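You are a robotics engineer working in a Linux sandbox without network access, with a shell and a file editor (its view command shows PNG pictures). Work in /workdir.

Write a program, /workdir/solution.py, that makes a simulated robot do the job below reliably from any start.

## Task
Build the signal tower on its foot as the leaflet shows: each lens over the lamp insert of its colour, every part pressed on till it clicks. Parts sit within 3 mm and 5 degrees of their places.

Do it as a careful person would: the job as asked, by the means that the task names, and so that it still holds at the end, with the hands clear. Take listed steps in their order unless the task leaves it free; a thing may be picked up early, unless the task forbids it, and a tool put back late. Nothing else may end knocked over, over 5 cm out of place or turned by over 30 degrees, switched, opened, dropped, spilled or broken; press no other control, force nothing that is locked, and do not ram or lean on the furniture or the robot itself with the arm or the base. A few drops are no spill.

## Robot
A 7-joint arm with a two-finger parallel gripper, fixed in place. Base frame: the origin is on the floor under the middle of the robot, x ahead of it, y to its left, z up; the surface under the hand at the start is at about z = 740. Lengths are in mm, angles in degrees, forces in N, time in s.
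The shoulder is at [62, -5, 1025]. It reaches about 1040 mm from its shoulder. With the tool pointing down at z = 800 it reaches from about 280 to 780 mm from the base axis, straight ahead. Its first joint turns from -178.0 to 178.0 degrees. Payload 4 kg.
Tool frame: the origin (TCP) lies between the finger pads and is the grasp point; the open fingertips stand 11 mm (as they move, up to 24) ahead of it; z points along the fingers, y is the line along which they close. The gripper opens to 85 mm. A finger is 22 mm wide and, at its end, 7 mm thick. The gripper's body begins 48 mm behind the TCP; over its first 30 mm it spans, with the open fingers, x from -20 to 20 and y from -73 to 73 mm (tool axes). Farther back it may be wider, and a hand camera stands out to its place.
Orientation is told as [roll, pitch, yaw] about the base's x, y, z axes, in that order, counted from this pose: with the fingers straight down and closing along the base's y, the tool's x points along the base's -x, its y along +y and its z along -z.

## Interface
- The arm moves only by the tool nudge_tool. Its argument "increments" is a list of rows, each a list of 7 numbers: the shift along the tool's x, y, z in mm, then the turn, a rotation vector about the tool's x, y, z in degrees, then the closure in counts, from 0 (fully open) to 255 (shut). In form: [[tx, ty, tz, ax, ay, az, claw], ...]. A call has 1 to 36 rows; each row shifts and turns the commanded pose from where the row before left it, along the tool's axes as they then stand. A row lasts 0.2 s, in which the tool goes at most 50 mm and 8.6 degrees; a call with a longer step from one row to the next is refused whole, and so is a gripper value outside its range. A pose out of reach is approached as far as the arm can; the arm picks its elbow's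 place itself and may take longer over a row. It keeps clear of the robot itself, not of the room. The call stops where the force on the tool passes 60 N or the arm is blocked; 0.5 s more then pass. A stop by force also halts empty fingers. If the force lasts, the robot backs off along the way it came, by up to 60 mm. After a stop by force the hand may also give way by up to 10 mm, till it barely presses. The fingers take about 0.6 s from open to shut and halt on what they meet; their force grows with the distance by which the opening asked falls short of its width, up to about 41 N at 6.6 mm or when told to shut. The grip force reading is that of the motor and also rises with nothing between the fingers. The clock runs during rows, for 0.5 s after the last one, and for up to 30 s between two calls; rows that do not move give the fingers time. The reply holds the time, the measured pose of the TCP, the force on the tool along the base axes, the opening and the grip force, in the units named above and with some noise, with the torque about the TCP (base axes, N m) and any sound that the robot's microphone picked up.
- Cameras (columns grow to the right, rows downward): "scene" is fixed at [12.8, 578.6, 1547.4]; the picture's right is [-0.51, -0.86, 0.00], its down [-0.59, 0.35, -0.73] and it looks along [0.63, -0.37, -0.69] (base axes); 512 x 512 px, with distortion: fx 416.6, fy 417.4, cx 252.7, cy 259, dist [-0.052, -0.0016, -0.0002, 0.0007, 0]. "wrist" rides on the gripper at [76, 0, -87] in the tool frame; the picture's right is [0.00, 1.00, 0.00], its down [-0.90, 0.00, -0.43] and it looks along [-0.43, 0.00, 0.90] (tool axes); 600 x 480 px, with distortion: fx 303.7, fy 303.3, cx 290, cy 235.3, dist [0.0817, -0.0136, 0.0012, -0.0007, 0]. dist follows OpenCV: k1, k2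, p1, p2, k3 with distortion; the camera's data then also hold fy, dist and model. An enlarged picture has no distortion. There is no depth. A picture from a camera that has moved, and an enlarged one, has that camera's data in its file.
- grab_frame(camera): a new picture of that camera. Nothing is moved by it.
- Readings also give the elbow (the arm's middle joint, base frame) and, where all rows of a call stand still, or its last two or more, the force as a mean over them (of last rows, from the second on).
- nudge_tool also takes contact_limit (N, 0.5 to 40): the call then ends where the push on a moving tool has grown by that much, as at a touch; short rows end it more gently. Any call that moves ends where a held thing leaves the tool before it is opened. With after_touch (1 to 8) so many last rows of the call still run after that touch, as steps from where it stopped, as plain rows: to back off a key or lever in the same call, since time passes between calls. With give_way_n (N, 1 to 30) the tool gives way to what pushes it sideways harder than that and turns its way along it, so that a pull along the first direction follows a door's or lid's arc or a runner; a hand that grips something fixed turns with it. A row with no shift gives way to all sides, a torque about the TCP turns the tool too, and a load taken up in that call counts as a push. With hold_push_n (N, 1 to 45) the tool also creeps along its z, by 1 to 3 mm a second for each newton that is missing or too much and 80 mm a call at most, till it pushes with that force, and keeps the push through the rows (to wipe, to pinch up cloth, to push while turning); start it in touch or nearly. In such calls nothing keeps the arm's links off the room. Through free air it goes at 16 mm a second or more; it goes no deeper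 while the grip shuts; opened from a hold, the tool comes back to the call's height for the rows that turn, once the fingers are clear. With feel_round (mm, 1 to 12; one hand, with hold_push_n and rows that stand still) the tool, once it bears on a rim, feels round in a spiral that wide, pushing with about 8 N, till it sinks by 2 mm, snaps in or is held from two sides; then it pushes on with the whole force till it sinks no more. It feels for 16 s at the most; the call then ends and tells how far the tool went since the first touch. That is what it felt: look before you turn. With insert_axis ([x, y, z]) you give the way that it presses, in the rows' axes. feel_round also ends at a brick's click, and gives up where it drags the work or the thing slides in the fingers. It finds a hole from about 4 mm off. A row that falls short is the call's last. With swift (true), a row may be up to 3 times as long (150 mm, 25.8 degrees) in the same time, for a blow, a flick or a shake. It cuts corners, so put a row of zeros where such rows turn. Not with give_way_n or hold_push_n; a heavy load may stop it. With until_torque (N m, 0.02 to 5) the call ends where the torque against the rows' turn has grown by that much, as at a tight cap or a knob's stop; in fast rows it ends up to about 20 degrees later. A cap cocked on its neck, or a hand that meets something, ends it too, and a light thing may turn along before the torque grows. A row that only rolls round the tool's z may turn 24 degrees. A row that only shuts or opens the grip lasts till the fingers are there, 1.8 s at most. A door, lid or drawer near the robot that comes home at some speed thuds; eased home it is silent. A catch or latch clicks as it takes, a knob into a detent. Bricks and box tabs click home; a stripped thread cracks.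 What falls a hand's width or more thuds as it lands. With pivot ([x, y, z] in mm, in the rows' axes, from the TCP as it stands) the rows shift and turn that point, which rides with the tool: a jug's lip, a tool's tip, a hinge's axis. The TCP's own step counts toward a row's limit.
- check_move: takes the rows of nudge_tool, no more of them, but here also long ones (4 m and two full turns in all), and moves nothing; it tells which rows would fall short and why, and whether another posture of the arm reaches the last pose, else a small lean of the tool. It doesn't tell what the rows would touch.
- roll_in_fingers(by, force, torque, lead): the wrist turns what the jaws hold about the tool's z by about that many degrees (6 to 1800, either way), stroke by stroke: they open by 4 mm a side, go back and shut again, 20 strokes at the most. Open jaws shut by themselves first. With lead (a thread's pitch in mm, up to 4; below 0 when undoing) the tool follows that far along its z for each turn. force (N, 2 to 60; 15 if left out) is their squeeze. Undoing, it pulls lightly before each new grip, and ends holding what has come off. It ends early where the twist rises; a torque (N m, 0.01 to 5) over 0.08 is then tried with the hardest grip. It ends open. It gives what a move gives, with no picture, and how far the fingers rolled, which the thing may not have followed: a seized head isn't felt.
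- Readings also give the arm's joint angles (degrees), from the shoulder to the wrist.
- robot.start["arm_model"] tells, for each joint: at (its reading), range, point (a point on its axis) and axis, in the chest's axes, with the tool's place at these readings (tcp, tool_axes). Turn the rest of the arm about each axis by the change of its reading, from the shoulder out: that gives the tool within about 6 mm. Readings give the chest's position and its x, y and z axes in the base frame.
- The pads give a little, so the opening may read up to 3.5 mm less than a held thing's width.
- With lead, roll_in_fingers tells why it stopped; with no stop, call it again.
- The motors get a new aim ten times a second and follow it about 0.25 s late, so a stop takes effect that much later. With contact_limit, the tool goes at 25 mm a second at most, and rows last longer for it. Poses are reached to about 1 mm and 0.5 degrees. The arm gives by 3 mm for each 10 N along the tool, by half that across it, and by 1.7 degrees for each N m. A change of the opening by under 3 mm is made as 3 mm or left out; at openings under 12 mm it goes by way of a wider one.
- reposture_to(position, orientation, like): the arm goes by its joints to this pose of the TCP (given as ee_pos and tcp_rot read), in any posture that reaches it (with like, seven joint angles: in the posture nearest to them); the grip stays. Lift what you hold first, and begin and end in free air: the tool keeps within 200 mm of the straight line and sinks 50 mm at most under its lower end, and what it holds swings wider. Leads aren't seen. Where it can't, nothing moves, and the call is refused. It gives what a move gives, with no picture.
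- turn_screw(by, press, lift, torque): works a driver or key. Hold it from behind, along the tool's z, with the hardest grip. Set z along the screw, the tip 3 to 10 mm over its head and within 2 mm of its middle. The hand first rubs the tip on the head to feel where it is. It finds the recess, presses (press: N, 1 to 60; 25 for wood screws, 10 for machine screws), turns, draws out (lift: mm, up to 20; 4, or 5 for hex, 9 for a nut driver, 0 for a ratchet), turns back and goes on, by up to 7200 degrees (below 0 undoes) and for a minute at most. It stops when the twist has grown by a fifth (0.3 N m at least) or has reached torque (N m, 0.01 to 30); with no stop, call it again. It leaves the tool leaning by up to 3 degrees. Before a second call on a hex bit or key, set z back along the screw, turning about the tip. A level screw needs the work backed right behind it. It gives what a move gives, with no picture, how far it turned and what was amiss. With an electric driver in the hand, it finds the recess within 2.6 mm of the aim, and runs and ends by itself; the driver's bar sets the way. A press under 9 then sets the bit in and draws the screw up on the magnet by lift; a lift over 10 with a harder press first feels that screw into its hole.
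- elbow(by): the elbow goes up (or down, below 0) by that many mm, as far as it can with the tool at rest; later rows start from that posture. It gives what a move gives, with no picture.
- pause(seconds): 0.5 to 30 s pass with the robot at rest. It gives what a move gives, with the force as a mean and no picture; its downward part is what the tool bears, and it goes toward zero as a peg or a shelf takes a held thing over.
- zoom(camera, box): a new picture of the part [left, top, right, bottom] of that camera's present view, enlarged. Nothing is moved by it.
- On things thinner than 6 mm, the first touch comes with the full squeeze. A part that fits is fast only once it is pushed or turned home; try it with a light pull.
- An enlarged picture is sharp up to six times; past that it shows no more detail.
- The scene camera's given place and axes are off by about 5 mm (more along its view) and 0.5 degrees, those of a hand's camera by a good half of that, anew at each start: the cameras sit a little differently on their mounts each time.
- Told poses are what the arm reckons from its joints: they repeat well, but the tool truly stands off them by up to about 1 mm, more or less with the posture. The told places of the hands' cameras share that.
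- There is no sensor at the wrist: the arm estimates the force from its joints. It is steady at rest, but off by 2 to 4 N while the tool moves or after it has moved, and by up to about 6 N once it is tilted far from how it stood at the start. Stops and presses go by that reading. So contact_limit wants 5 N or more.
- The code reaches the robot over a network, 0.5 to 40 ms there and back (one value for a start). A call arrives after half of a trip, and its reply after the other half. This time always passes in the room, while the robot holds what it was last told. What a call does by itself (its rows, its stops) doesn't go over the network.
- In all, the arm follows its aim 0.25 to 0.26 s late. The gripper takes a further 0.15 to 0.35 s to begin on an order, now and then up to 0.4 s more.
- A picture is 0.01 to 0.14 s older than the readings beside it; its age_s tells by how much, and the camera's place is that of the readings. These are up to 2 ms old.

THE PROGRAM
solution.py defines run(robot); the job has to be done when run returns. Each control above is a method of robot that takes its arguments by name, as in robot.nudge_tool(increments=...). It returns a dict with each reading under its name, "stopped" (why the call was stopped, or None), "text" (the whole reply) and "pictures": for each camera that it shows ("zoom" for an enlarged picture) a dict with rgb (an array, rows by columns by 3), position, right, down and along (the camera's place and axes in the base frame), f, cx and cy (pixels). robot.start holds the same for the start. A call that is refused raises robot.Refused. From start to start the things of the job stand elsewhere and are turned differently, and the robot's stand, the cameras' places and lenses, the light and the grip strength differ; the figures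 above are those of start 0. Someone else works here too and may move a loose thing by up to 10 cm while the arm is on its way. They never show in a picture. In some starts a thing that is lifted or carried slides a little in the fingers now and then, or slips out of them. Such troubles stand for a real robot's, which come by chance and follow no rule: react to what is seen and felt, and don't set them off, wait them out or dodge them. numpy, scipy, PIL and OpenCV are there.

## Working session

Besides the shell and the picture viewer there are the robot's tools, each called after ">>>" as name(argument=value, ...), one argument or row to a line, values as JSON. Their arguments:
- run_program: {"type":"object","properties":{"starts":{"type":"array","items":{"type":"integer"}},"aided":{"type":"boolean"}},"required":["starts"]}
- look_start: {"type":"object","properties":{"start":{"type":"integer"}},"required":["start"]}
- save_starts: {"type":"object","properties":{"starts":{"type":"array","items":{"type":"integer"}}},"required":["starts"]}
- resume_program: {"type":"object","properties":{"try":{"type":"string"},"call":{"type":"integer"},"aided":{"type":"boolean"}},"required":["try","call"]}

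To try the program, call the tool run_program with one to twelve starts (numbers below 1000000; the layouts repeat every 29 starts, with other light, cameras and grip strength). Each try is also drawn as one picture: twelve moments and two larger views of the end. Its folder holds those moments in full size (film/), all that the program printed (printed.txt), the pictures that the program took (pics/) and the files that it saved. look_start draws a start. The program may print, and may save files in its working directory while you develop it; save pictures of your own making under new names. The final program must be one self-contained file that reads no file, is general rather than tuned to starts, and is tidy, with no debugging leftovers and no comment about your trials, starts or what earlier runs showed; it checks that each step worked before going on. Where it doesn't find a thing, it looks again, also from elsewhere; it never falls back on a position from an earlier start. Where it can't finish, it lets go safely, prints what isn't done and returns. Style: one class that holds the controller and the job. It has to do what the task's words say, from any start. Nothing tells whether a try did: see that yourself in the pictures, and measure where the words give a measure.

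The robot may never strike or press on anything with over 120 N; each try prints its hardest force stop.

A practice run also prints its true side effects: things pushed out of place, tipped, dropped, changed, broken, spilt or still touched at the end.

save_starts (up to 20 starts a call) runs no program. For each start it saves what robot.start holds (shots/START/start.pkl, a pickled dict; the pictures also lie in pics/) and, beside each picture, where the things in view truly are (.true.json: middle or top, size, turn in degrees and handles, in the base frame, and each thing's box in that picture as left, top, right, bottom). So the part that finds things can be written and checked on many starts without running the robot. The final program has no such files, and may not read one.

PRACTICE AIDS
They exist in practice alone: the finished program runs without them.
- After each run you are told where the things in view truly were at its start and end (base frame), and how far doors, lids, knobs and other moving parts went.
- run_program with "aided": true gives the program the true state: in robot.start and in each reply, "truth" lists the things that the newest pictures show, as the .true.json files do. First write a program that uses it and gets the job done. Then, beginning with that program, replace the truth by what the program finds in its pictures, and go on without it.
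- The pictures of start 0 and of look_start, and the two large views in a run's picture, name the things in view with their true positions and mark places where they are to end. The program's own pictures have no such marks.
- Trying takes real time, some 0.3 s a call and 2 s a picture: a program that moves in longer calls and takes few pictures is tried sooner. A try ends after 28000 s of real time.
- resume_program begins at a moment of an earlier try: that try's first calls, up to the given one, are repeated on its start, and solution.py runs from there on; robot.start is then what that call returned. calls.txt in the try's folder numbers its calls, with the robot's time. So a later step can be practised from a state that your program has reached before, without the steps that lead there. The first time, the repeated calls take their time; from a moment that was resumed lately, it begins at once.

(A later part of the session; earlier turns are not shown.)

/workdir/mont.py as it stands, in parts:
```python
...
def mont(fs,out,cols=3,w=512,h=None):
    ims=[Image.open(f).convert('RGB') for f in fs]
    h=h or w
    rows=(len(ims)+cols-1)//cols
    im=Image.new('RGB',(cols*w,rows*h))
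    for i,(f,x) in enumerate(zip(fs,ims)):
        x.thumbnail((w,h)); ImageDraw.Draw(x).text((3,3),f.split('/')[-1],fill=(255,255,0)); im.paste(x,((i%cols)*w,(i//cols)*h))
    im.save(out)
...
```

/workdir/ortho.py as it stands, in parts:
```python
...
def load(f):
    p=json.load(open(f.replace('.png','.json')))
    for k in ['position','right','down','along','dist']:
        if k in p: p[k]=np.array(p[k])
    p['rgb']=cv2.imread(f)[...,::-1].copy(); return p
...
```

```bash
cd /workdir; D=$(ls -d runs/* | tail -1); ls $D; python3 -c "
import pickle,numpy as np,glob
from scipy.spatial.transform import Rotation as Rot
np.set_printoptions(precision=1,suppress=True,linewidth=150)
L=pickle.load(open(glob.glob('$D/**/log_compliance.pkl',recursive=True)[0],'rb'))
p0=L[0]['cp']
fr=[l for l in L if l['tag']=='free']
for k in range(3):
  print('cmd',np.array([l['cp'][k]-p0[k] for l in fr[k*21:k*21+21]])); print('got',np.array([l['p'][k]-p0[k] for l in fr[k*21:k*21+21]]));print('F  ',np.array([l['F'][k] for l in fr[k*21:k*21+21]]))
for l in L:
  if l['tag'] in('air0','c0'): print(l['cp'],l['p'],np.degrees(Rot.from_matrix(l['R']@l['cR'].T).as_rotvec()),np.array(l['F']),l['M'])
"
```

```text
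calls.txt
film
film.png
log_compliance.pkl
pics
printed.txt
solution.py
cmd [0.  0.3 0.6 0.9 1.2 1.5 1.8 2.1 2.4 2.7 3.  2.7 2.4 2.1 1.8 1.5 1.2 0.9 0.6 0.3 0. ]
got [0.  0.  0.8 0.8 0.8 1.8 1.8 1.8 2.6 2.2 3.1 3.1 2.2 2.2 2.2 2.2 0.8 0.8 0.8 0.8 0.1]
F   [-0.9 -0.9 -1.1 -1.1 -1.1 -0.7 -0.4 -0.4 -0.5 -0.7 -0.8 -0.8 -0.8 -0.8 -0.8 -0.8 -0.9 -0.9 -0.8 -0.9 -0.7]
cmd [0.  0.3 0.6 0.9 1.2 1.5 1.8 2.1 2.4 2.7 3.  2.7 2.4 2.1 1.8 1.5 1.2 0.9 0.6 0.3 0. ]
got [0.4 0.4 0.4 0.4 1.7 1.7 1.7 1.7 2.7 2.7 3.3 3.3 2.7 2.7 1.9 1.9 1.9 0.3 0.3 0.3 0.3]
F   [0.3 0.3 0.3 0.3 0.3 0.3 0.2 0.3 0.5 0.6 0.5 0.4 0.8 0.8 0.7 0.6 0.6 0.9 1.  1.  1. ]
cmd [0.  0.3 0.6 0.9 1.2 1.5 1.8 2.1 2.4 2.7 3.  2.7 2.4 2.1 1.8 1.5 1.2 0.9 0.6 0.3 0. ]
got [0.5 0.5 0.5 0.5 1.4 1.3 1.3 2.6 2.5 2.5 3.5 2.3 2.4 2.4 2.4 1.4 1.5 1.4 0.5 0.7 0.6]
F   [-0.6 -0.5 -0.5 -0.6 -0.7 -0.7 -0.7 -0.5 -0.6 -0.6 -0.6 -0.4 -0.4 -0.4 -0.4 -0.  -0.   0.   0.2  0.2  0.2]
[640. 300. 822.] [640.  299.8 821.4] [-0.   0.1  0.1] [-1.3  1.  -1.2] [-0.27, -0.26, 0.12]
[640. 300. 817.] [640.4 299.9 816.8] [-0.   0.1  0.1] [-1.4  1.1 -0.9] [-0.16, -0.17, 0.14]
[639.5 299.7 815. ] [640.4 299.9 816.8] [ 0.1 -0.2  0.1] [-0.   1.2  1.6] [-0.17, -0.23, 0.18]
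[638.9 299.5 813. ] [640.4 299.9 816.8] [ 0.1 -0.2  0.1] [-0.6  0.9  4.1] [-0.19, -0.19, 0.2]
[638.4 299.2 811. ] [640.3 299.9 816.8] [ 0.1 -0.3  0.1] [-0.2  1.6  6.4] [-0.16, -0.2, 0.18]
[637.8 299.  809. ] [640.3 299.9 816.8] [ 0.1 -0.4  0.1] [0.4 1.  8.7] [-0.19, -0.17, 0.18]
[637.3 298.7 807. ] [640.3 299.9 816.8] [ 0.1 -0.4  0.1] [-0.6  0.4 11.3] [-0.2, -0.15, 0.2]
[636.7 298.5 805. ] [640.2 299.9 816.8] [ 0.3 -0.5  0.1] [-0.2  1.2 13.5] [-0.23, -0.12, 0.19]
[636.2 298.2 803. ] [640.2 299.9 816.9] [ 0.2 -0.6  0.1] [ 0.1  0.4 15.8] [-0.23, -0.13, 0.22]
[638.  299.1 803. ] [640.3 299.9 816.8] [ 0.1 -0.4  0.1] [-2.4 -0.6 16.7] [-0.25, -0.05, 0.17]
[639.8 299.9 803. ] [640.4 300.  816.8] [ 0.  -0.1  0.1] [-7.9 -2.8 18.8] [-0.27, -0.03, 0.15]
[638.  299.1 803. ] [640.3 299.9 816.8] [ 0.1 -0.3  0.1] [-4.2 -0.6 17.4] [-0.26, 0.01, 0.18]
[636.2 298.2 803. ] [640.2 299.8 816.9] [ 0.3 -0.7  0.1] [ 0.5  1.2 15.8] [-0.17, -0.14, 0.18]
[634.4 297.4 803. ] [640.1 299.8 816.9] [ 0.4 -0.9  0.1] [ 2.7  2.1 14.9] [-0.15, -0.23, 0.18]
[632.6 296.5 803. ] [639.4 299.6 817.2] [ 0.6 -1.2  0.1] [ 6.4  4.  13.8] [-0.12, -0.23, 0.15]
[634.4 297.4 803. ] [639.4 299.6 817.1] [ 0.4 -0.9  0.1] [ 3.2  2.  14.3] [-0.19, -0.15, 0.2]
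[636.2 298.2 803. ] [639.6 299.7 817. ] [ 0.3 -0.5  0.1] [-0.7  0.6 15.8] [-0.25, 0.04, 0.2]
[635.3 300.  803. ] [639.5 299.7 817. ] [ 0.1 -0.6  0.1] [ 0.5 -1.2 15.9] [-0.27, 0.03, 0.25]
[634.5 301.8 803. ] [639.5 299.8 817. ] [-0.1 -0.6 -0. ] [ 0.6 -2.8 16.1] [-0.32, 0.01, 0.24]
[635.3 300.  803. ] [639.5 299.7 817. ] [ 0.1 -0.6 -0. ] [ 0.5 -1.4 16.1] [-0.31, 0.03, 0.22]
[636.2 298.2 803. ] [639.6 299.7 817. ] [ 0.3 -0.5  0.1] [-0.6  0.4 15.9] [-0.23, 0.04, 0.22]
[637.  296.4 803. ] [639.6 299.6 817. ] [ 0.3 -0.5  0.1] [-0.9  2.  16. ] [-0.23, 0.04, 0.17]
[637.9 294.6 803. ] [639.6 299.6 817. ] [ 0.5 -0.4  0.1] [-2.3  3.8 15.9] [-0.15, 0.07, 0.15]
[637.  296.4 803. ] [639.6 299.6 817. ] [ 0.3 -0.5  0.1] [-1.   2.2 15.8] [-0.22, 0.04, 0.22]
[636.2 298.2 803. ] [639.6 299.7 817. ] [ 0.3 -0.5  0.1] [-0.8  0.6 15.9] [-0.22, 0.04, 0.22]
[636.7 298.5 805. ] [639.6 299.7 817. ] [ 0.2 -0.5  0.1] [ 0.1  1.  13.5] [-0.23, 0.0, 0.22]
[637.3 298.7 807. ] [639.6 299.7 817. ] [ 0.1 -0.4  0.1] [-0.1  0.3 11.3] [-0.22, -0.04, 0.24]
[637.8 299.  809. ] [639.6 299.7 817. ] [ 0.1 -0.3  0.1] [-0.6  1.   9. ] [-0.21, -0.02, 0.19]
[638.4 299.2 811. ] [639.7 299.8 817. ] [ 0.1 -0.2  0.1] [-1.1  0.2  6.9] [-0.24, -0.02, 0.23]
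[638.9 299.5 813. ] [639.7 299.8 817. ] [ 0.1 -0.2  0.1] [-0.1  0.7  4.3] [-0.16, -0.05, 0.21]
[639.5 299.7 815. ] [639.8 299.8 817. ] [0.  0.  0.1] [-1.5  0.1  2.4] [-0.17, -0.09, 0.24]
[640. 300. 817.] [639.7 299.8 817. ] [-0.   0.1  0.1] [-0.9  0.6 -0.3] [-0.18, -0.08, 0.2]
[640. 300. 819.] [640.1 300.6 819. ] [-0.   0.1  0.1] [-0.6  0.6 -0.9] [-0.12, -0.13, 0.06]
[640. 300. 822.] [639.9 300.5 821.9] [-0.   0.1  0.1] [-0.6  0.3 -1. ] [-0.16, -0.11, -0.18]
```

```bash
cd /workdir; ls; cat base.py kin.py; cat ortho.py; cat mont.py; cat tmp/layouts.txt | head -80
```

```text
base.py
k0.py
kin.py
mont.py
ortho.py
pics
runs
shots
solution.py
start0
t1.py
tmp
import numpy as np, cv2, time
from scipy.spatial.transform import Rotation as Rot
R0=np.diag([-1.,1,-1])
def unit(v):
    v=np.asarray(v,float); return v/np.linalg.norm(v)
def rot(axis,deg): return Rot.from_rotvec(unit(axis)*np.radians(deg)).as_matrix()
def project(p,X):
    d=np.asarray(X,float)-p['position']
    x=d@p['right']/(d@p['along']); y=d@p['down']/(d@p['along'])
    if 'dist' in p:
        k1,k2,p1,p2,k3=p['dist']; r2=x*x+y*y; k=1+k1*r2+k2*r2*r2
        x,y=x*k+2*p1*x*y+p2*(r2+2*x*x), y*k+p1*(r2+2*y*y)+2*p2*x*y
    return np.stack([p['f']*x+p['cx'],p.get('fy',p['f'])*y+p['cy']],-1)
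class B:
    def __init__(s,robot):
        s.r=robot; s.claw=0; s.note(robot.start if 'ee_pos' in robot.start else robot.pause(seconds=.5)); s.cam=dict(robot.grab_frame(camera='scene')['pictures']); s.cp,s.cR=s.p,s.R
    def note(s,r):
        s.last=r
        if 'ee_pos' in r:
            s.p=np.array(r['ee_pos'],float); s.R=Rot.from_euler('xyz',r['tcp_rot'],degrees=True).as_matrix()@R0
        return r
    def rows(s,p,R,step=40,astep=7,n=None):
        rv=Rot.from_matrix(s.cR.T@R).as_rotvec()
        n=n or int(max(1,np.ceil(np.linalg.norm(p-s.cp)/step),np.ceil(np.degrees(np.linalg.norm(rv))/astep)))
        out=[];Rk=s.cR
        for k in range(n):
            out.append([*(Rk.T@(p-s.cp)/n),*np.degrees(rv/n),s.claw]); Rk=Rk@Rot.from_rotvec(rv/n).as_matrix()
        return [[float(x) for x in r] for r in out]
    def go(s,p,R=None,step=40,astep=7,still=0,**kw):
        p=np.array(p,float); R=s.cR if R is None else R
        rows=s.rows(p,R,step,astep)+[[0,0,0,0,0,0,s.claw]]*still
        for i in range(0,len(rows),36):
            r=s.note(s.r.nudge_tool(increments=rows[i:i+36],**kw))
        s.cp,s.cR=(s.p,s.R) if r['stopped'] else (p,R)
        print('go',np.round(p,1),'err',np.round(s.p-p,1),np.round(np.degrees(Rot.from_matrix(R.T@s.R).as_rotvec()),2),'F',r['force'],'w',r['grip_width'],r.get('heard',''),r['stopped'],r['time_s'])
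        return r
    def grip(s,c):
        s.claw=c; r=s.note(s.r.nudge_tool(increments=[[0,0,0,0,0,0,c]]))
        print('grip',c,r['grip_width'],r['grasp_force'],r['time_s']); return r
    def zoom_at(s,cam,X,half):
        if cam=='wrist':
            p=s.r.grab_frame(camera='wrist')['pictures']['wrist']
        else: p=s.cam['scene']
        u,v=project(p,X); h=half*p['f']/((np.array(X)-p['position'])@p['along'])
        H,W=p['rgb'].shape[:2]
        return s.r.zoom(camera=cam,box=[float(max(0,u-h)),float(max(0,v-h)),float(min(W,u+h)),float(min(H,v+h))])['pictures']['zoom']
L1,L2,L3=420.8,314.4,309.5
SH=np.array([60,0,1025.])
LIM=np.array([[-175,175],[-126,126],[-175,175],[2,145],[-175,175],[-117,117],[-175,175.]])
def Ry(a): c,s=np.cos(a),np.sin(a); return np.array([[c,0,s],[0,1,0],[-s,0,c]])
def Rz(a): c,s=np.cos(a),np.sin(a); return np.array([[c,-s,0],[s,c,0],[0,0,1]])
def fk(q):
    q=np.radians(q)
    A=Rz(q[0])@Ry(q[1]); E=SH+A[:,2]*L1
    A=A@Rz(-q[2])@Ry(q[3]); W=E+A[:,2]*L2
    A=A@Rz(-q[4])@Ry(q[5])@Rz(-q[6])@np.diag([-1,-1,1])
    return W+A[:,2]*L3,A
def wrap(a): return (a+180)%360-180
def ik(p,R,q3=0,flip=False):
    W=p-L3*R[:,2]-SH; d=np.linalg.norm(W)
    c=(d*d-L1*L1-L2*L2)/(2*L1*L2)
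    if abs(c)>1: return None
    q4=np.arccos(c); q3=np.radians(q3)
    w=np.array([L2*np.sin(q4)*np.cos(q3),-L2*np.sin(q4)*np.sin(q3),L1+L2*c])
    x=np.sqrt(W[0]**2+W[1]**2-w[1]**2)
    q1=np.arctan2(W[1],W[0])-np.arctan2(w[1],x); q2=np.arctan2(x,W[2])-np.arctan2(w[0],w[2])
    M=(Rz(q1)@Ry(q2)@Rz(-q3)@Ry(q4)).T@R@np.diag([-1,-1,1])
    q6=np.arccos(M[2,2]); q5=-np.arctan2(M[1,2],M[0,2]); q7=-np.arctan2(M[2,1],-M[2,0])
    if flip: q5,q6,q7=q5+np.pi,-q6,q7+np.pi
    return wrap(np.degrees([q1,q2,q3,q4,q5,q6,q7]))
def frame(z,x):
    z=unit(z); x=unit(np.array(x,float)-z*(z@x)); return np.c_[x,np.cross(z,x),z]
def rpy(R): return [float(a) for a in Rot.from_matrix(R@R0).as_euler('xyz',degrees=True)]
def jmove(b,p,R,q):
    q0=np.array(b.last['joint angles']); n=int(np.ceil(np.abs(q-q0).max()/4))+2
    p0,Ra=fk(q0); p1,Rb=fk(q)
    e0,e1=b.p-p0,p-p1; r0=Rot.from_matrix(Ra.T@b.R).as_rotvec(); r1=Rot.from_matrix(Rb.T@R).as_rotvec()
    while True:
        P=[];
        for t in np.linspace(0,1,n+1):
            a,A=fk(q0+t*(q-q0)); P.append((a+e0+t*(e1-e0),A@Rot.from_rotvec(r0+t*(r1-r0)).as_matrix()))
        rows=[[*map(float,A.T@(c-a)),*map(float,np.degrees(Rot.from_matrix(A.T@C).as_rotvec())),b.claw] for (a,A),(c,C) in zip(P,P[1:])]
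        r=np.array(rows)
        if np.linalg.norm(r[:,:3],axis=1).max()<45 and np.linalg.norm(r[:,3:6],axis=1).max()<8: break
        n+=2
    for i in range(0,len(rows),36):
        r=b.note(b.r.nudge_tool(increments=rows[i:i+36]))
    print('jmove',n,np.round(p),'err',np.round(b.p-p,1),np.round(np.degrees(Rot.from_matrix(R.T@b.R).as_rotvec()),2),'want',np.round(q),'got',r['joint angles'],r['stopped'],r['time_s'],r['force'])
def repo(b,p,R,q):
    r=b.note(b.r.reposture_to(position=[float(x) for x in p],orientation=rpy(R),like=[float(x) for x in q]))
    b.cp,b.cR=p,R
    print('repo',np.round(p),'err',np.round(b.p-p,1),np.round(np.degrees(Rot.from_matrix(R.T@b.R).as_rotvec()),2),'want',np.round(q),'got',r['joint angles'],r['stopped'],r['time_s'],r['force'])
def okq(q): return q is not None and (q>LIM[:,0]+3).all() and (q<LIM[:,1]-3).all()
def bestik(p,R):
    c=[q for q in (ik(p,R,0,False),ik(p,R,0,True)) if okq(q)]
    return min(c,key=lambda q:abs(q[4])+abs(q[6])*.5) if c else None
def lookpose(X,dist,az,el):
    # camera at distance, azimuth, elevation from X; camera on top
    d=np.array([np.cos(np.radians(az))*np.cos(np.radians(el)),np.sin(np.radians(az))*np.cos(np.radians(el)),np.sin(np.radians(el))])
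    h=np.array([np.cos(np.radians(az)),np.sin(np.radians(az)),0])
    up=np.array([0,0,1.])*np.cos(np.radians(el))-h*np.sin(np.radians(el))
    C=frame(-d,up)
    R=C@Ry(np.radians(25.5))
    return np.array(X)+dist*d-R@[76,0,-87],R
def bestik(p,R):
    c=[]
    for q3 in range(-75,76,5):
        for f in (False,True):
            with np.errstate(all='ignore'): q=ik(p,R,q3,f)
            if okq(q): c.append(q)
    return min(c,key=lambda q:abs(q[2])+.2*abs(q[4])+abs(q[6])*.2+3*max(0,25-abs(q[5]))+2*np.maximum(0,np.abs(q)-LIM[:,1]+20).sum()) if c else None
import json,numpy as np,cv2
exec(open('base.py').read());exec(open('kin.py').read())
def load(f):
    p=json.load(open(f.replace('.png','.json')))
    for k in ['position','right','down','along','dist']:
        if k in p: p[k]=np.array(p[k])
    p['rgb']=cv2.imread(f)[...,::-1].copy(); return p
def ortho(p,O,U,V,ur,vr,s,grid=10):
    us=np.arange(ur[0],ur[1],1/s);vs=np.arange(vr[0],vr[1],1/s)
    X=O+us[None,:,None]*U+vs[:,None,None]*V
    m=project(p,X).astype(np.float32)
    im=cv2.remap(p['rgb'],m[...,0],m[...,1],cv2.INTER_CUBIC)
    im=(255*(im/255.)**.6).astype(np.uint8)
    o=im.copy()
    for u in range(ur[0],ur[1],grid):
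        x=int((u-ur[0])*s); cv2.line(o,(x,0),(x,o.shape[0]),(0,255,255) if u else (255,0,0),1)
    for v in range(vr[0],vr[1],grid):
        y=int((v-vr[0])*s); cv2.line(o,(0,y),(o.shape[1],y),(0,255,255) if v else (255,0,0),1)
    im=cv2.addWeighted(im,.7,o,.3,0)
    for u in range(ur[0],ur[1],2*grid): cv2.putText(im,str(u),(int((u-ur[0])*s),12),0,.4,(255,0,0))
    for v in range(vr[0],vr[1],2*grid): cv2.putText(im,str(v),(0,int((v-vr[0])*s)),0,.4,(255,0,0))
    return im[...,::-1]
def ray(p,uv):
    return unit(p['along']+p['right']*(uv[0]-p['cx'])/p['f']+p['down']*(uv[1]-p['cy'])/p.get('fy',p['f']))
def tri(obs):
    A=np.zeros((3,3));b=np.zeros(3)
    for p,uv in obs:
        d=ray(p,uv);M=np.eye(3)-np.outer(d,d);A+=M;b+=M@p['position']
    return np.linalg.solve(A,b)
def circ(c,a,r,n=120):
    a=unit(a);u=unit(np.cross(a,[.3,.5,.1]));v=np.cross(a,u);t=np.linspace(0,2*np.pi,n)
    return c+r*(np.cos(t)[:,None]*u+np.sin(t)[:,None]*v)
def over(p,c,a,prof,k=2,g=.6):
    im=cv2.resize((255*(p['rgb']/255.)**g).astype(np.uint8),None,fx=k,fy=k,interpolation=cv2.INTER_CUBIC)
    for s,r in prof:
        for u,v in (project(p,circ(np.array(c)+s*unit(a),a,r))+.5)*k-.5: cv2.circle(im,(int(round(u)),int(round(v))),1,(0,255,255),-1)
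    return im[...,::-1]
def onplane(p,uv,z):
    d=ray(p,uv); return p['position']+d*(z-p['position'][2])/d[2]
import sys,glob
from PIL import Image, ImageDraw
def mont(fs,out,cols=3,w=512,h=None):
    ims=[Image.open(f).convert('RGB') for f in fs]
    h=h or w
    rows=(len(ims)+cols-1)//cols
    im=Image.new('RGB',(cols*w,rows*h))
    for i,(f,x) in enumerate(zip(fs,ims)):
        x.thumbnail((w,h)); ImageDraw.Draw(x).text((3,3),f.split('/')[-1],fill=(255,255,0)); im.paste(x,((i%cols)*w,(i//cols)*h))
    im.save(out)
if __name__=='__main__':
    mont(sys.argv[4:],sys.argv[1],int(sys.argv[2]),int(sys.argv[3]))
--- 0 [519.1, -79.3, 1002.9] [0.0, 0.0, 0.0] [  12.8  578.6 1547.4] [-0.1, 0.1, 1025.0]
black buzzer [699, 171, 758] y99 t0; blue insert [573, 230, 750] y-118 t90; blue lens [495, 408, 765] y66 t0; green insert [730, -92, 750] y-19 t90; green lens [506, 239, 765] y-67 t0; grey cap [792, 59, 749] y-37 t0; insert holder [610, 60, 748] y-90 t0; orange insert [686, 261, 758] y-108 t90; orange lens [679, 625, 765] y-111 t0; red insert [517, 89, 750] y118 t90; red lens [652, 510, 765] y-79 t0
--- 1 [328.1, 322.1, 1030.6] [0.0, 0.0, 0.0] [ -78.1  940.9 1506. ] [0.1, -0.0, 1024.9]
black buzzer [465, 319, 758] y-54 t0; blue insert [524, -90, 750] y53 t90; blue lens [643, 525, 765] y77 t0; green insert [743, 91, 750] y-23 t90; green lens [416, 427, 765] y153 t0; grey cap [750, 185, 749] y67 t0; insert holder [560, 110, 748] y-90 t0; orange insert [443, 209, 750] y-8 t90; orange lens [652, 658, 765] y34 t0; red insert [726, -40, 750] y-108 t90; red lens [437, 532, 765] y-152 t0
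--- 2 [333.4, -262.8, 1093.6] [0.0, 0.0, 0.0] [ 463.2 -741.4 1509.9] [-0.0, -0.1, 1024.8]
black buzzer [428, -290, 758] y-100 t0; blue insert [518, -123, 750] y-31 t90; blue lens [585, 275, 765] y-80 t0; green insert [561, 178, 750] y45 t90; green lens [726, -47, 765] y-137 t0; grey cap [484, -54, 749] y74 t0; insert holder [560, -290, 748] y-90 t0; orange insert [638, -358, 750] y-107 t90; orange lens [488, 50, 765] y87 t0; red insert [504, -367, 750] y-63 t90; red lens [605, 104, 765] y88 t0
--- 3 [432.5, 271.4, 1076.3] [0.0, 0.0, 0.0] [ 383.  -595.3 1601.4] [-0.1, 0.2, 1024.9]
black buzzer [606, 180, 758] y-6 t0; blue insert [678, 95, 750] y-84 t90; blue lens [763, 102, 765] y-87 t0; green insert [568, -48, 750] y78 t90; green lens [691, -96, 765] y-51 t0; grey cap [795, -124, 749] y-168 t0; orange insert [644, -389, 750] y-104 t90; orange lens [465, 291, 765] y136 t0; red insert [663, -196, 750] y35 t90; red lens [440, 132, 765] y31 t0
--- 4 [454.2, 107.1, 1098.0] [0.1, 0.0, -0.1] [  41.   667.5 1984.9] [-0.0, -0.0, 1024.6]
black buzzer [636, 233, 758] y74 t0; blue insert [532, -222, 750] y162 t90; blue lens [751, 349, 765] y80 t0; green insert [688, 117, 750] y161 t90; green lens [530, 337, 765] y-129 t0; grey cap [363, -1, 749] y-92 t0; insert holder [560, -90, 748] y-90 t0; orange insert [689, -119, 750] y142 t90; orange lens [612, 504, 765] y10 t0; red insert [748, 77, 750] y82 t90; red lens [637, 370, 765] y-157 t0
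--- 5 [484.8, -12.6, 1034.2] [0.0, -0.1, 0.0] [ 940.4  510.7 1479.6] [-0.1, -0.1, 1024.7]
black buzzer [610, -351, 758] y60 t0; blue insert [680, -188, 758] y81 t90; blue lens [599, -49, 765] y51 t0; green insert [528, -169, 750] y-133 t90; green lens [761, 1, 765] y26 t0; grey cap [497, -441, 749] y-18 t0; insert holder [438, -353, 748] y-135 t0; orange insert [470, -572, 750] y-127 t90; orange lens [751, -284, 765] y-55 t0; red insert [391, -234, 750] y-94 t90; red lens [767, -167, 765] y99 t0
--- 6 [488.0, 141.8, 1056.2] [0.0, 0.0, -0.1] [ 149.8 -642.4 1420.2] [-0.0, -0.1, 1024.7]
black buzzer [692, 203, 758] y110 t0; blue insert [741, -120, 750] y-106 t90; blue lens [574, 360, 765] y82 t0; green insert [460, -242, 750] y74 t90; green lens [698, -11, 765] y169 t0; grey cap [862, -222, 749] y73 t0; orange insert [631, -310, 750] y99 t90; orange lens [451, 220, 765] y152 t0; red insert [497, 5, 750] y-150 t90; red lens [567, 195, 765] y-29 t0
--- 7 [330.3, 382.4, 1007.9] [0.1, 0.1, -0.1] [ 153.2 -260.4 1652.1] [0.1, 0.0, 1024.8]
black buzzer [479, 196, 758] y-142 t0; blue insert [504, 11, 750] y85 t90; blue lens [752, 201, 765] y2 t0; green insert [801, 124, 750] y68 t90; green lens [583, 378, 765] y-35 t0; grey cap [387, -143, 749] y128 t0; orange insert [727, 3, 750] y11 t90; orange lens [703, 286, 765] y134 t0; red insert [397, -13, 750] y-145 t90; red lens [655, 527, 765] y-22 t0
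--- 8 [488.3, -237.9, 1008.1] [0.0, 0.0, 0.0] [ 255.  1177.3 1791.8] [0.1, -0.0, 1024.9]
black buzzer [777, -91, 758] y-84 t0; blue insert [737, 133, 750] y-175 t90; blue lens [751, 244, 765] y107 t0; green insert [442, -31, 750] y180 t90; green lens [575, 615, 765] y-35 t0; grey cap [535, -114, 749] y-110 t0; insert holder [610, 60, 748] y-90 t0; orange insert [792, 136, 750] y-178 t90; orange lens [511, 260, 765] y101 t0; red insert [535, 95, 750] y132 t90; red lens [460, 469, 765] y152 t0
--- 9 [445.3, 54.3, 1083.1] [0.0, -0.1, -0.1] [-247.3 -574.5 1781.8] [0.0, 0.1, 1024.9]
black buzzer [609, -322, 758] y3 t0; blue insert [437, -557, 750] y-31 t90; blue lens [608, -80, 765] y-170 t0; green insert [505, -139, 750] y52 t90; green lens [728, 5, 765] y141 t0; grey cap [556, -528, 749] y-52 t0; orange insert [409, -274, 750] y35 t90; orange lens [916, -4, 765] y11 t0; red insert [627, -435, 750] y-64 t90; red lens [791, -190, 765] y70 t0
--- 10 [447.8, 106.7, 1106.9] [0.1, -0.1, -0.1] [ 187.   796.  1542.2] [-0.0, -0.1, 1024.9]
black buzzer [718, 165, 758] y94 t0; blue insert [496, -71, 750] y-38 t90; blue lens [446, 285, 765] y2 t0; green insert [603, -131, 750] y-132 t90; green lens [489, 463, 765] y103 t0; grey cap [334, 155, 749] y-149 t0; insert holder [560, 10, 748] y-90 t0; orange insert [657, 64, 750] y-5 t90; orange lens [668, 488, 765] y155 t0; red insert [710, -82, 750] y-32 t90; red lens [552, 564, 765] y142 t0
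--- 11 [447.4, 60.2, 1060.8] [0.0, 0.0, 0.0] [ -48.5 -682.5 1554.2] [0.0, -0.1, 1024.9]
black buzzer [270, -450, 758] y9 t0; blue insert [487, -96, 750] y112 t90; blue lens [726, -256, 765] y-169 t0; green insert [477, -200, 750] y-108 t90; green lens [646, -42, 765] y125 t0; grey cap [622, -370, 749] y146 t0; orange insert [544, -325, 750] y-107 t90; orange lens [850, -73, 765] y61 t0; red insert [654, -100, 750] y-91 t90; red lens [695, 76, 765] y-19 t0
--- 12 [449.2, 218.3, 1009.8] [0.0, 0.0, 0.0] [ 207.2 -417.  1695.4] [-0.1, 0.0, 1024.8]
black buzzer [773, -43, 758] y-130 t0; blue insert [490, -112, 750] y-140 t90; blue lens [677, 353, 765] y67 t0; green insert [790, 29, 750] y-179 t90; green lens [809, 274, 765] y-95 t0; grey cap [905, -238, 749] y68 t0; orange insert [679, -334, 750] y-75 t90; orange lens [549, 185, 765] y162 t0; red insert [688, -107, 750] y-156 t90; red lens [556, 49, 765] y-88 t0
--- 13 [430.5, -331.6, 1064.3] [-0.2, 0.2, 0.3] [ 954.   493.5 1606.6] [-0.2, -0.1, 1024.8]
black buzzer [402, -553, 758] y-31 t0; blue insert [443, -234, 750] y45 t90; blue lens [866, -122, 765] y53 t0; green insert [344, -231, 750] y-98 t90; green lens [724, -299, 765] y102 t0; grey cap [578, -353, 749] y-39 t0; insert holder [458, -358, 748] y-134 t0; orange insert [468, -283, 750] y-164 t90; orange lens [730, -32, 765] y78 t0; red insert [573, -104, 750] y50 t90; red lens [572, 80, 765] y-35 t0
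--- 14 [456.2, 58.0, 1096.7] [0.0, 0.0, 0.0] [1055.2  786.5 1741.7] [0.2, -0.0, 1024.8]
black buzzer [342, -385, 758] y-104 t0; blue insert [502, -265, 750] y-123 t90; blue lens [944, -211, 765] y67 t0; green insert [588, -356, 750] y-101 t90; green lens [662, -113, 765] y-110 t0; grey cap [664, -480, 749] y129 t0; orange insert [440, -201, 750] y-22 t90; orange lens [784, -246, 765] y71 t0; red insert [481, -164, 750] y148 t90; red lens [941, -74, 765] y-167 t0
--- 15 [466.7, 279.2, 1018.2] [0.1, -0.1, -0.1] [ 134.  1158.2 1614.9] [0.1, 0.1, 1024.8]
black buzzer [373, -28, 758] y-62 t0; blue insert [756, -180, 750] y-15 t90; blue lens [773, 59, 765] y-68 t0; green insert [733, 137, 750] y71 t90; green lens [526, 252, 765] y-167 t0; grey cap [512, -75, 749] y8 t0; insert holder [610, -40, 748] y-90 t0; orange insert [541, -5, 750] y63 t90; orange lens [733, 495, 765] y50 t0; red insert [726, 203, 750] y-113 t90; red lens [760, 391, 765] y16 t0
--- 16 [356.7, 290.0, 1048.1] [0.0, 0.0, 0.0] [  84.3 -208.4 1578.5] [-0.0, 0.0, 1024.9]
black buzzer [734, -34, 758] y-108 t0; blue insert [497, 5, 750] y-172 t90; blue lens [573, 441, 765] y-52 t0; green insert [484, 240, 750] y151 t90; green lens [660, 551, 765] y59 t0; grey cap [689, 91, 749] y-133 t0; orange insert [707, 206, 750] y168 t90; orange lens [700, 355, 765] y160 t0; red insert [655, -23, 750] y-142 t90; red lens [484, 373, 765] y-96 t0
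--- 17 [459.7, -25.3, 1100.2] [0.1, -0.1, -0.1] [ 374.1 -857.8 1647.8] [-0.1, -0.2, 1024.7]
black buzzer [765, 102, 758] y-94 t0; blue insert [476, -49, 750] y-146 t90; blue lens [604, 242, 765] y83 t0; green insert [630, 51, 758] y168 t90; green lens [693, 419, 765] y-125 t0; grey cap [801, -95, 749] y44 t0; insert holder [610, -140, 748] y-90 t0; orange insert [697, -122, 750] y7 t90; orange lens [685, 217, 765] y172 t0; red insert [707, 70, 750] y-4 t90; red lens [477, 46, 765] y63 t0
--- 18 [462.6, -284.9, 1039.3] [0.0, 0.0, 0.0] [ 629.3  408.  1672.7] [0.1, 0.1, 1024.8]
black buzzer [487, -158, 758] y-122 t0; blue insert [273, -323, 750] y143 t90; blue lens [726, -299, 765] y87 t0; green insert [254, -403, 750] y46 t90; green lens [727, 37, 765] y-29 t0; grey cap [662, -411, 749] y121 t0; insert holder [403, -389, 748] y-135 t0; orange insert [392, -179, 750] y-159 t90; orange lens [894, -38, 765] y-152 t0; red insert [588, -381, 750] y53 t90; red lens [871, -216, 765] y53 t0
--- 19 [452.9, 300.1, 1055.9] [0.0, 0.0, 0.0] [ -184.  -1006.1  1589.8] [0.0, 0.0, 1024.8]
black buzzer [685, -167, 758] y22 t0; blue insert [428, -117, 750] y-137 t90; blue lens [627, 234, 765] y148 t0; green insert [775, 140, 750] y-161 t90; green lens [540, 17, 765] y179 t0; grey cap [749, -430, 749] y-60 t0; orange insert [472, 15, 750] y158 t90; orange lens [580, 121, 765] y-178 t0; red insert [820, -52, 750] y-2 t90; red lens [698, 149, 765] y-92 t0
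--- 20 [396.3, 233.3, 1106.4] [0.0, 0.0, 0.0] [-200.7 -659.8 1591.4] [-0.0, -0.1, 1024.9]
black buzzer [740, 78, 758] y-91 t0; blue insert [699, -80, 750] y57 t90; blue lens [741, 433, 765] y-71 t0; green insert [603, -105, 750] y-43 t90; green lens [490, 224, 765] y-161 t0; grey cap [475, 37, 749] y-105 t0; orange insert [457, -171, 750] y-23 t90; orange lens [701, 252, 765] y107 t0; red insert [724, 175, 750] y41 t90; red lens [353, 247, 765] y33 t0
--- 21 [445.3, -11.3, 1050.5] [0.0, -0.1, 0.0] [1091.3  518.  1471.2] [-0.0, 0.0, 1024.7]
black buzzer [441, -514, 758] y31 t0; blue insert [520, -79, 750] y133 t90; blue lens [864, 67, 765] y-151 t0; green insert [670, -285, 750] y114 t90; green lens [703, 69, 765] y-4 t0; grey cap [366, -282, 749] y68 t0; insert holder [474, -318, 748] y-135 t0; orange insert [469, -222, 750] y-129 t90; orange lens [764, -235, 765] y-161 t0; red insert [694, -51, 750] y-72 t90; red lens [764, -94, 765] y108 t0
--- 22 [434.0, 151.0, 1039.4] [0.0, 0.0, 0.0] [ 303.4 -460.9 1449.5] [-0.1, 0.0, 1024.8]
black buzzer [594, 232, 758] y-5 t0; blue insert [645, -6, 750] y-129 t90; blue lens [711, 281, 765] y-67 t0; green insert [776, 48, 750] y-71 t90; green lens [731, 150, 765] y29 t0; grey cap [517, 71, 749] y-125 t0; insert holder [610, -140, 748] y-90 t0; orange insert [456, -21, 750] y-88 t90; orange lens [715, 374, 765] y100 t0; red insert [501, 170, 750] y111 t90; red lens [445, 332, 765] y42 t0
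--- 23 [305.9, 364.4, 1004.5] [0.0, 0.0, 0.0] [ 370.4  817.1 1607.3] [0.1, -0.0, 1025.0]
black buzzer [752, 6, 758] y64 t0; blue insert [614, 204, 750] y59 t90; blue lens [719, 633, 765] y178 t0; green insert [736, -95, 750] y-74 t90; green lens [730, 423, 765] y110 t0; grey cap [804, 314, 749] y-24 t0; orange insert [534, 181, 750] y126 t90; orange lens [532, 487, 765] y87 t0; red insert [599, 164, 750] y87 t90; red lens [622, 354, 765] y-168 t0
--- 24 [347.3, -264.8, 1090.7] [0.0, 0.0, 0.0] [ 138.4  776.8 1922.5] [0.0, -0.0, 1024.6]
black buzzer [541, -139, 758] y81 t0; blue insert [667, -292, 750] y-170 t90; blue lens [552, 114, 765] y115 t0; green insert [385, -226, 750] y98 t90; green lens [426, 7, 765] y58 t0; grey cap [640, -162, 749] y-128 t0; insert holder [560, -290, 748] y-90 t0; orange insert [785, -137, 750] y179 t90; orange lens [742, -64, 765] y83 t0; red insert [471, -247, 750] y-102 t90; red lens [424, -92, 765] y15 t0
--- 25 [457.0, 52.0, 1097.4] [0.0, 0.0, 0.0] [ 761.9  605.3 1532.7] [-0.0, -0.0, 1025.0]
black buzzer [510, -169, 758] y-77 t0; blue insert [580, -332, 750] y-121 t90; blue lens [849, -39, 765] y-163 t0; green insert [796, -133, 750] y110 t90; green lens [601, -101, 765] y-157 t0; grey cap [545, -426, 749] y27 t0; orange insert [266, -352, 750] y-46 t90; orange lens [706, -351, 765] y-155 t0; red insert [635, -405, 750] y-3 t90; red lens [643, -16, 765] y46 t0
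--- 26 [407.8, -212.2, 1106.7] [0.0, 0.0, 0.0] [ 791.2 1013.6 1618. ] [-0.1, 0.1, 1024.8]
black buzzer [551, -123, 758] y165 t0; blue insert [415, -221, 750] y-41 t90; blue lens [644, -359, 765] y-116 t0; green insert [438, -536, 750] y-27 t90; green lens [725, 86, 765] y-169 t0; grey cap [349, -540, 749] y-146 t0; insert holder [438, -353, 748] y-135 t0; orange insert [477, -415, 750] y2 t90; orange lens [819, -64, 765] y131 t0; red insert [598, -450, 750] y-26 t90; red lens [682, -67, 765] y-123 t0
--- 27 [-148.7, -345.4, 1057.5] [0.0, 0.0, -0.1] [ 640.9 -140.  1704.8] [0.1, -0.1, 1024.8]
black buzzer [92, -654, 758] y-169 t0; blue insert [243, -673, 750] y-117 t90; blue lens [341, -794, 765] y-88 t0; green insert [-9, -632, 750] y115 t90; green lens [472, -492, 765] y-161 t0; grey cap [213, -491, 749] y3 t0; insert holder [60, -560, 748] y180 t0; orange insert [6, -470, 750] y-70 t90; orange lens [501, -754, 765] y-67 t0; red insert [316, -686, 750] y-36 t90; red lens [505, -636, 765] y-99 t0
--- 28 [173.9, -425.8, 1057.2] [0.0, 0.0, 0.0] [ 894.4 -525.  1706.9] [-0.1, 0.1, 1024.7]
black buzzer [306, -509, 758] y21 t0; blue insert [221, -430, 750] y-132 t90; blue lens [550, -701, 765] y76 t0; green insert [154, -595, 750] y98 t90; green lens [303, -735, 765] y-41 t0; grey cap [21, -434, 749] y49 t0; insert holder [10, -560, 748] y180 t0; orange insert [151, -483, 750] y-159 t90; orange lens [511, -539, 765] y103 t0; red insert [232, -683, 750] y90 t90; red lens [404, -730, 765] y147 t0
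```

View /workdir/start0/pics/000_scene.png

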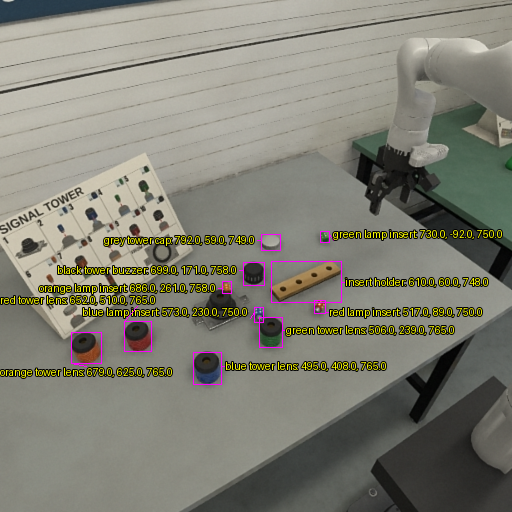

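View /workdir/start0/pics/000_wrist.png

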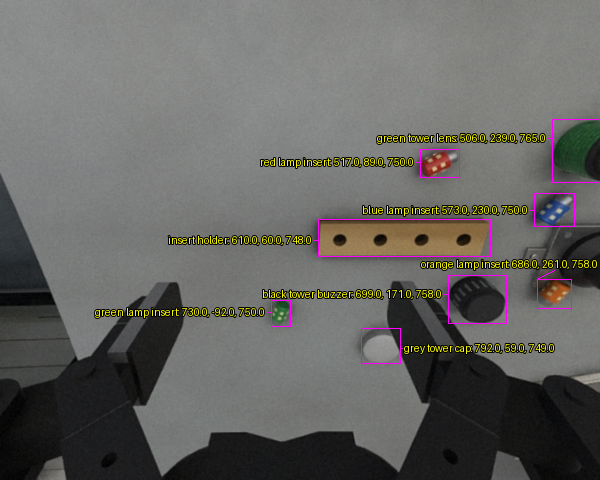

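```bash
cd /workdir; ls shots/12 shots/12/pics; ls runs; python3 - <<'E'
import sys; sys.path.insert(0,'.')
from mont import mont
import glob
fs=[sorted(glob.glob(f'shots/{i}/pics/*scene.png'))[0] for i in range(12,24)]
mont(fs,'tmp/m1.png',4,512)
E
cat shots/12/pics/*wrist.true.json | head -40
```

```text
shots/12:
pics
start.pkl

shots/12/pics:
000_scene.json
000_scene.png
000_scene.true.json
000_wrist.json
000_wrist.png
000_wrist.true.json
003_start0
004_start0
005_start2
006_start2
007_start2
008_start2
009_start2
010_start2
011_start2
012_start2
013_start2
014_start2
015_start0
{"time_s": 0.0, "things": [{"name": "blue lamp insert", "centre": [490.0, -112.0, 750.0], "size": [20.0, 20.0, 35.0], "yaw": -140.0, "tilt": 90, "foot_top_z": [740.0, 760.0], "box": [-23, 181, 23, 213]}, {"name": "blue tower lens", "centre": [677.0, 353.0, 765.0], "size": [54.0, 54.0, 50.0], "yaw": 67.0, "tilt": 0, "foot_top_z": [740.0, 790.0], "box": [363, 301, 408, 354]}, {"name": "green lamp insert", "centre": [790.0, 29.0, 750.0], "size": [20.0, 20.0, 35.0], "yaw": -179.0, "tilt": 90, "foot_top_z": [740.0, 760.0], "box": [165, 366, 181, 391]}, {"name": "green tower lens", "centre": [809.0, 274.0, 765.0], "size": [54.0, 54.0, 50.0], "yaw": -95.0, "tilt": 0, "foot_top_z": [740.0, 790.0], "box": [308, 367, 346, 418]}, {"name": "orange lamp insert", "centre": [679.0, -334.0, 750.0], "size": [20.0, 20.0, 35.0], "yaw": -75.0, "tilt": 90, "foot_top_z": [740.0, 760.0]}, {"name": "orange tower lens", "centre": [549.0, 185.0, 765.0], "size": [54.0, 54.0, 50.0], "yaw": 162.0, "tilt": 0, "foot_top_z": [740.0, 790.0], "box": [240, 220, 287, 274]}, {"name": "red lamp insert", "centre": [688.0, -107.0, 750.0], "size": [20.0, 20.0, 35.0], "yaw": -156.0, "tilt": 90, "foot_top_z": [740.0, 760.0], "box": [48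, 318, 78, 344]}, {"name": "red tower lens", "centre": [556.0, 49.0, 765.0], "size": [54.0, 54.0, 50.0], "yaw": -88.0, "tilt": 0, "foot_top_z": [740.0, 790.0], "box": [123, 224, 183, 280]}, {"name": "black tower buzzer", "centre": [773.0, -43.0, 758.0], "size": [54.0, 54.0, 37.0], "yaw": -130.0, "tilt": 0, "foot_top_z": [740.0, 777.0]}, {"name": "grey tower cap", "centre": [905.0, -238.0, 749.0], "size": [54.0, 54.0, 19.0], "yaw": 68.0, "tilt": 0, "foot_top_z": [740.0, 759.0]}]}
```

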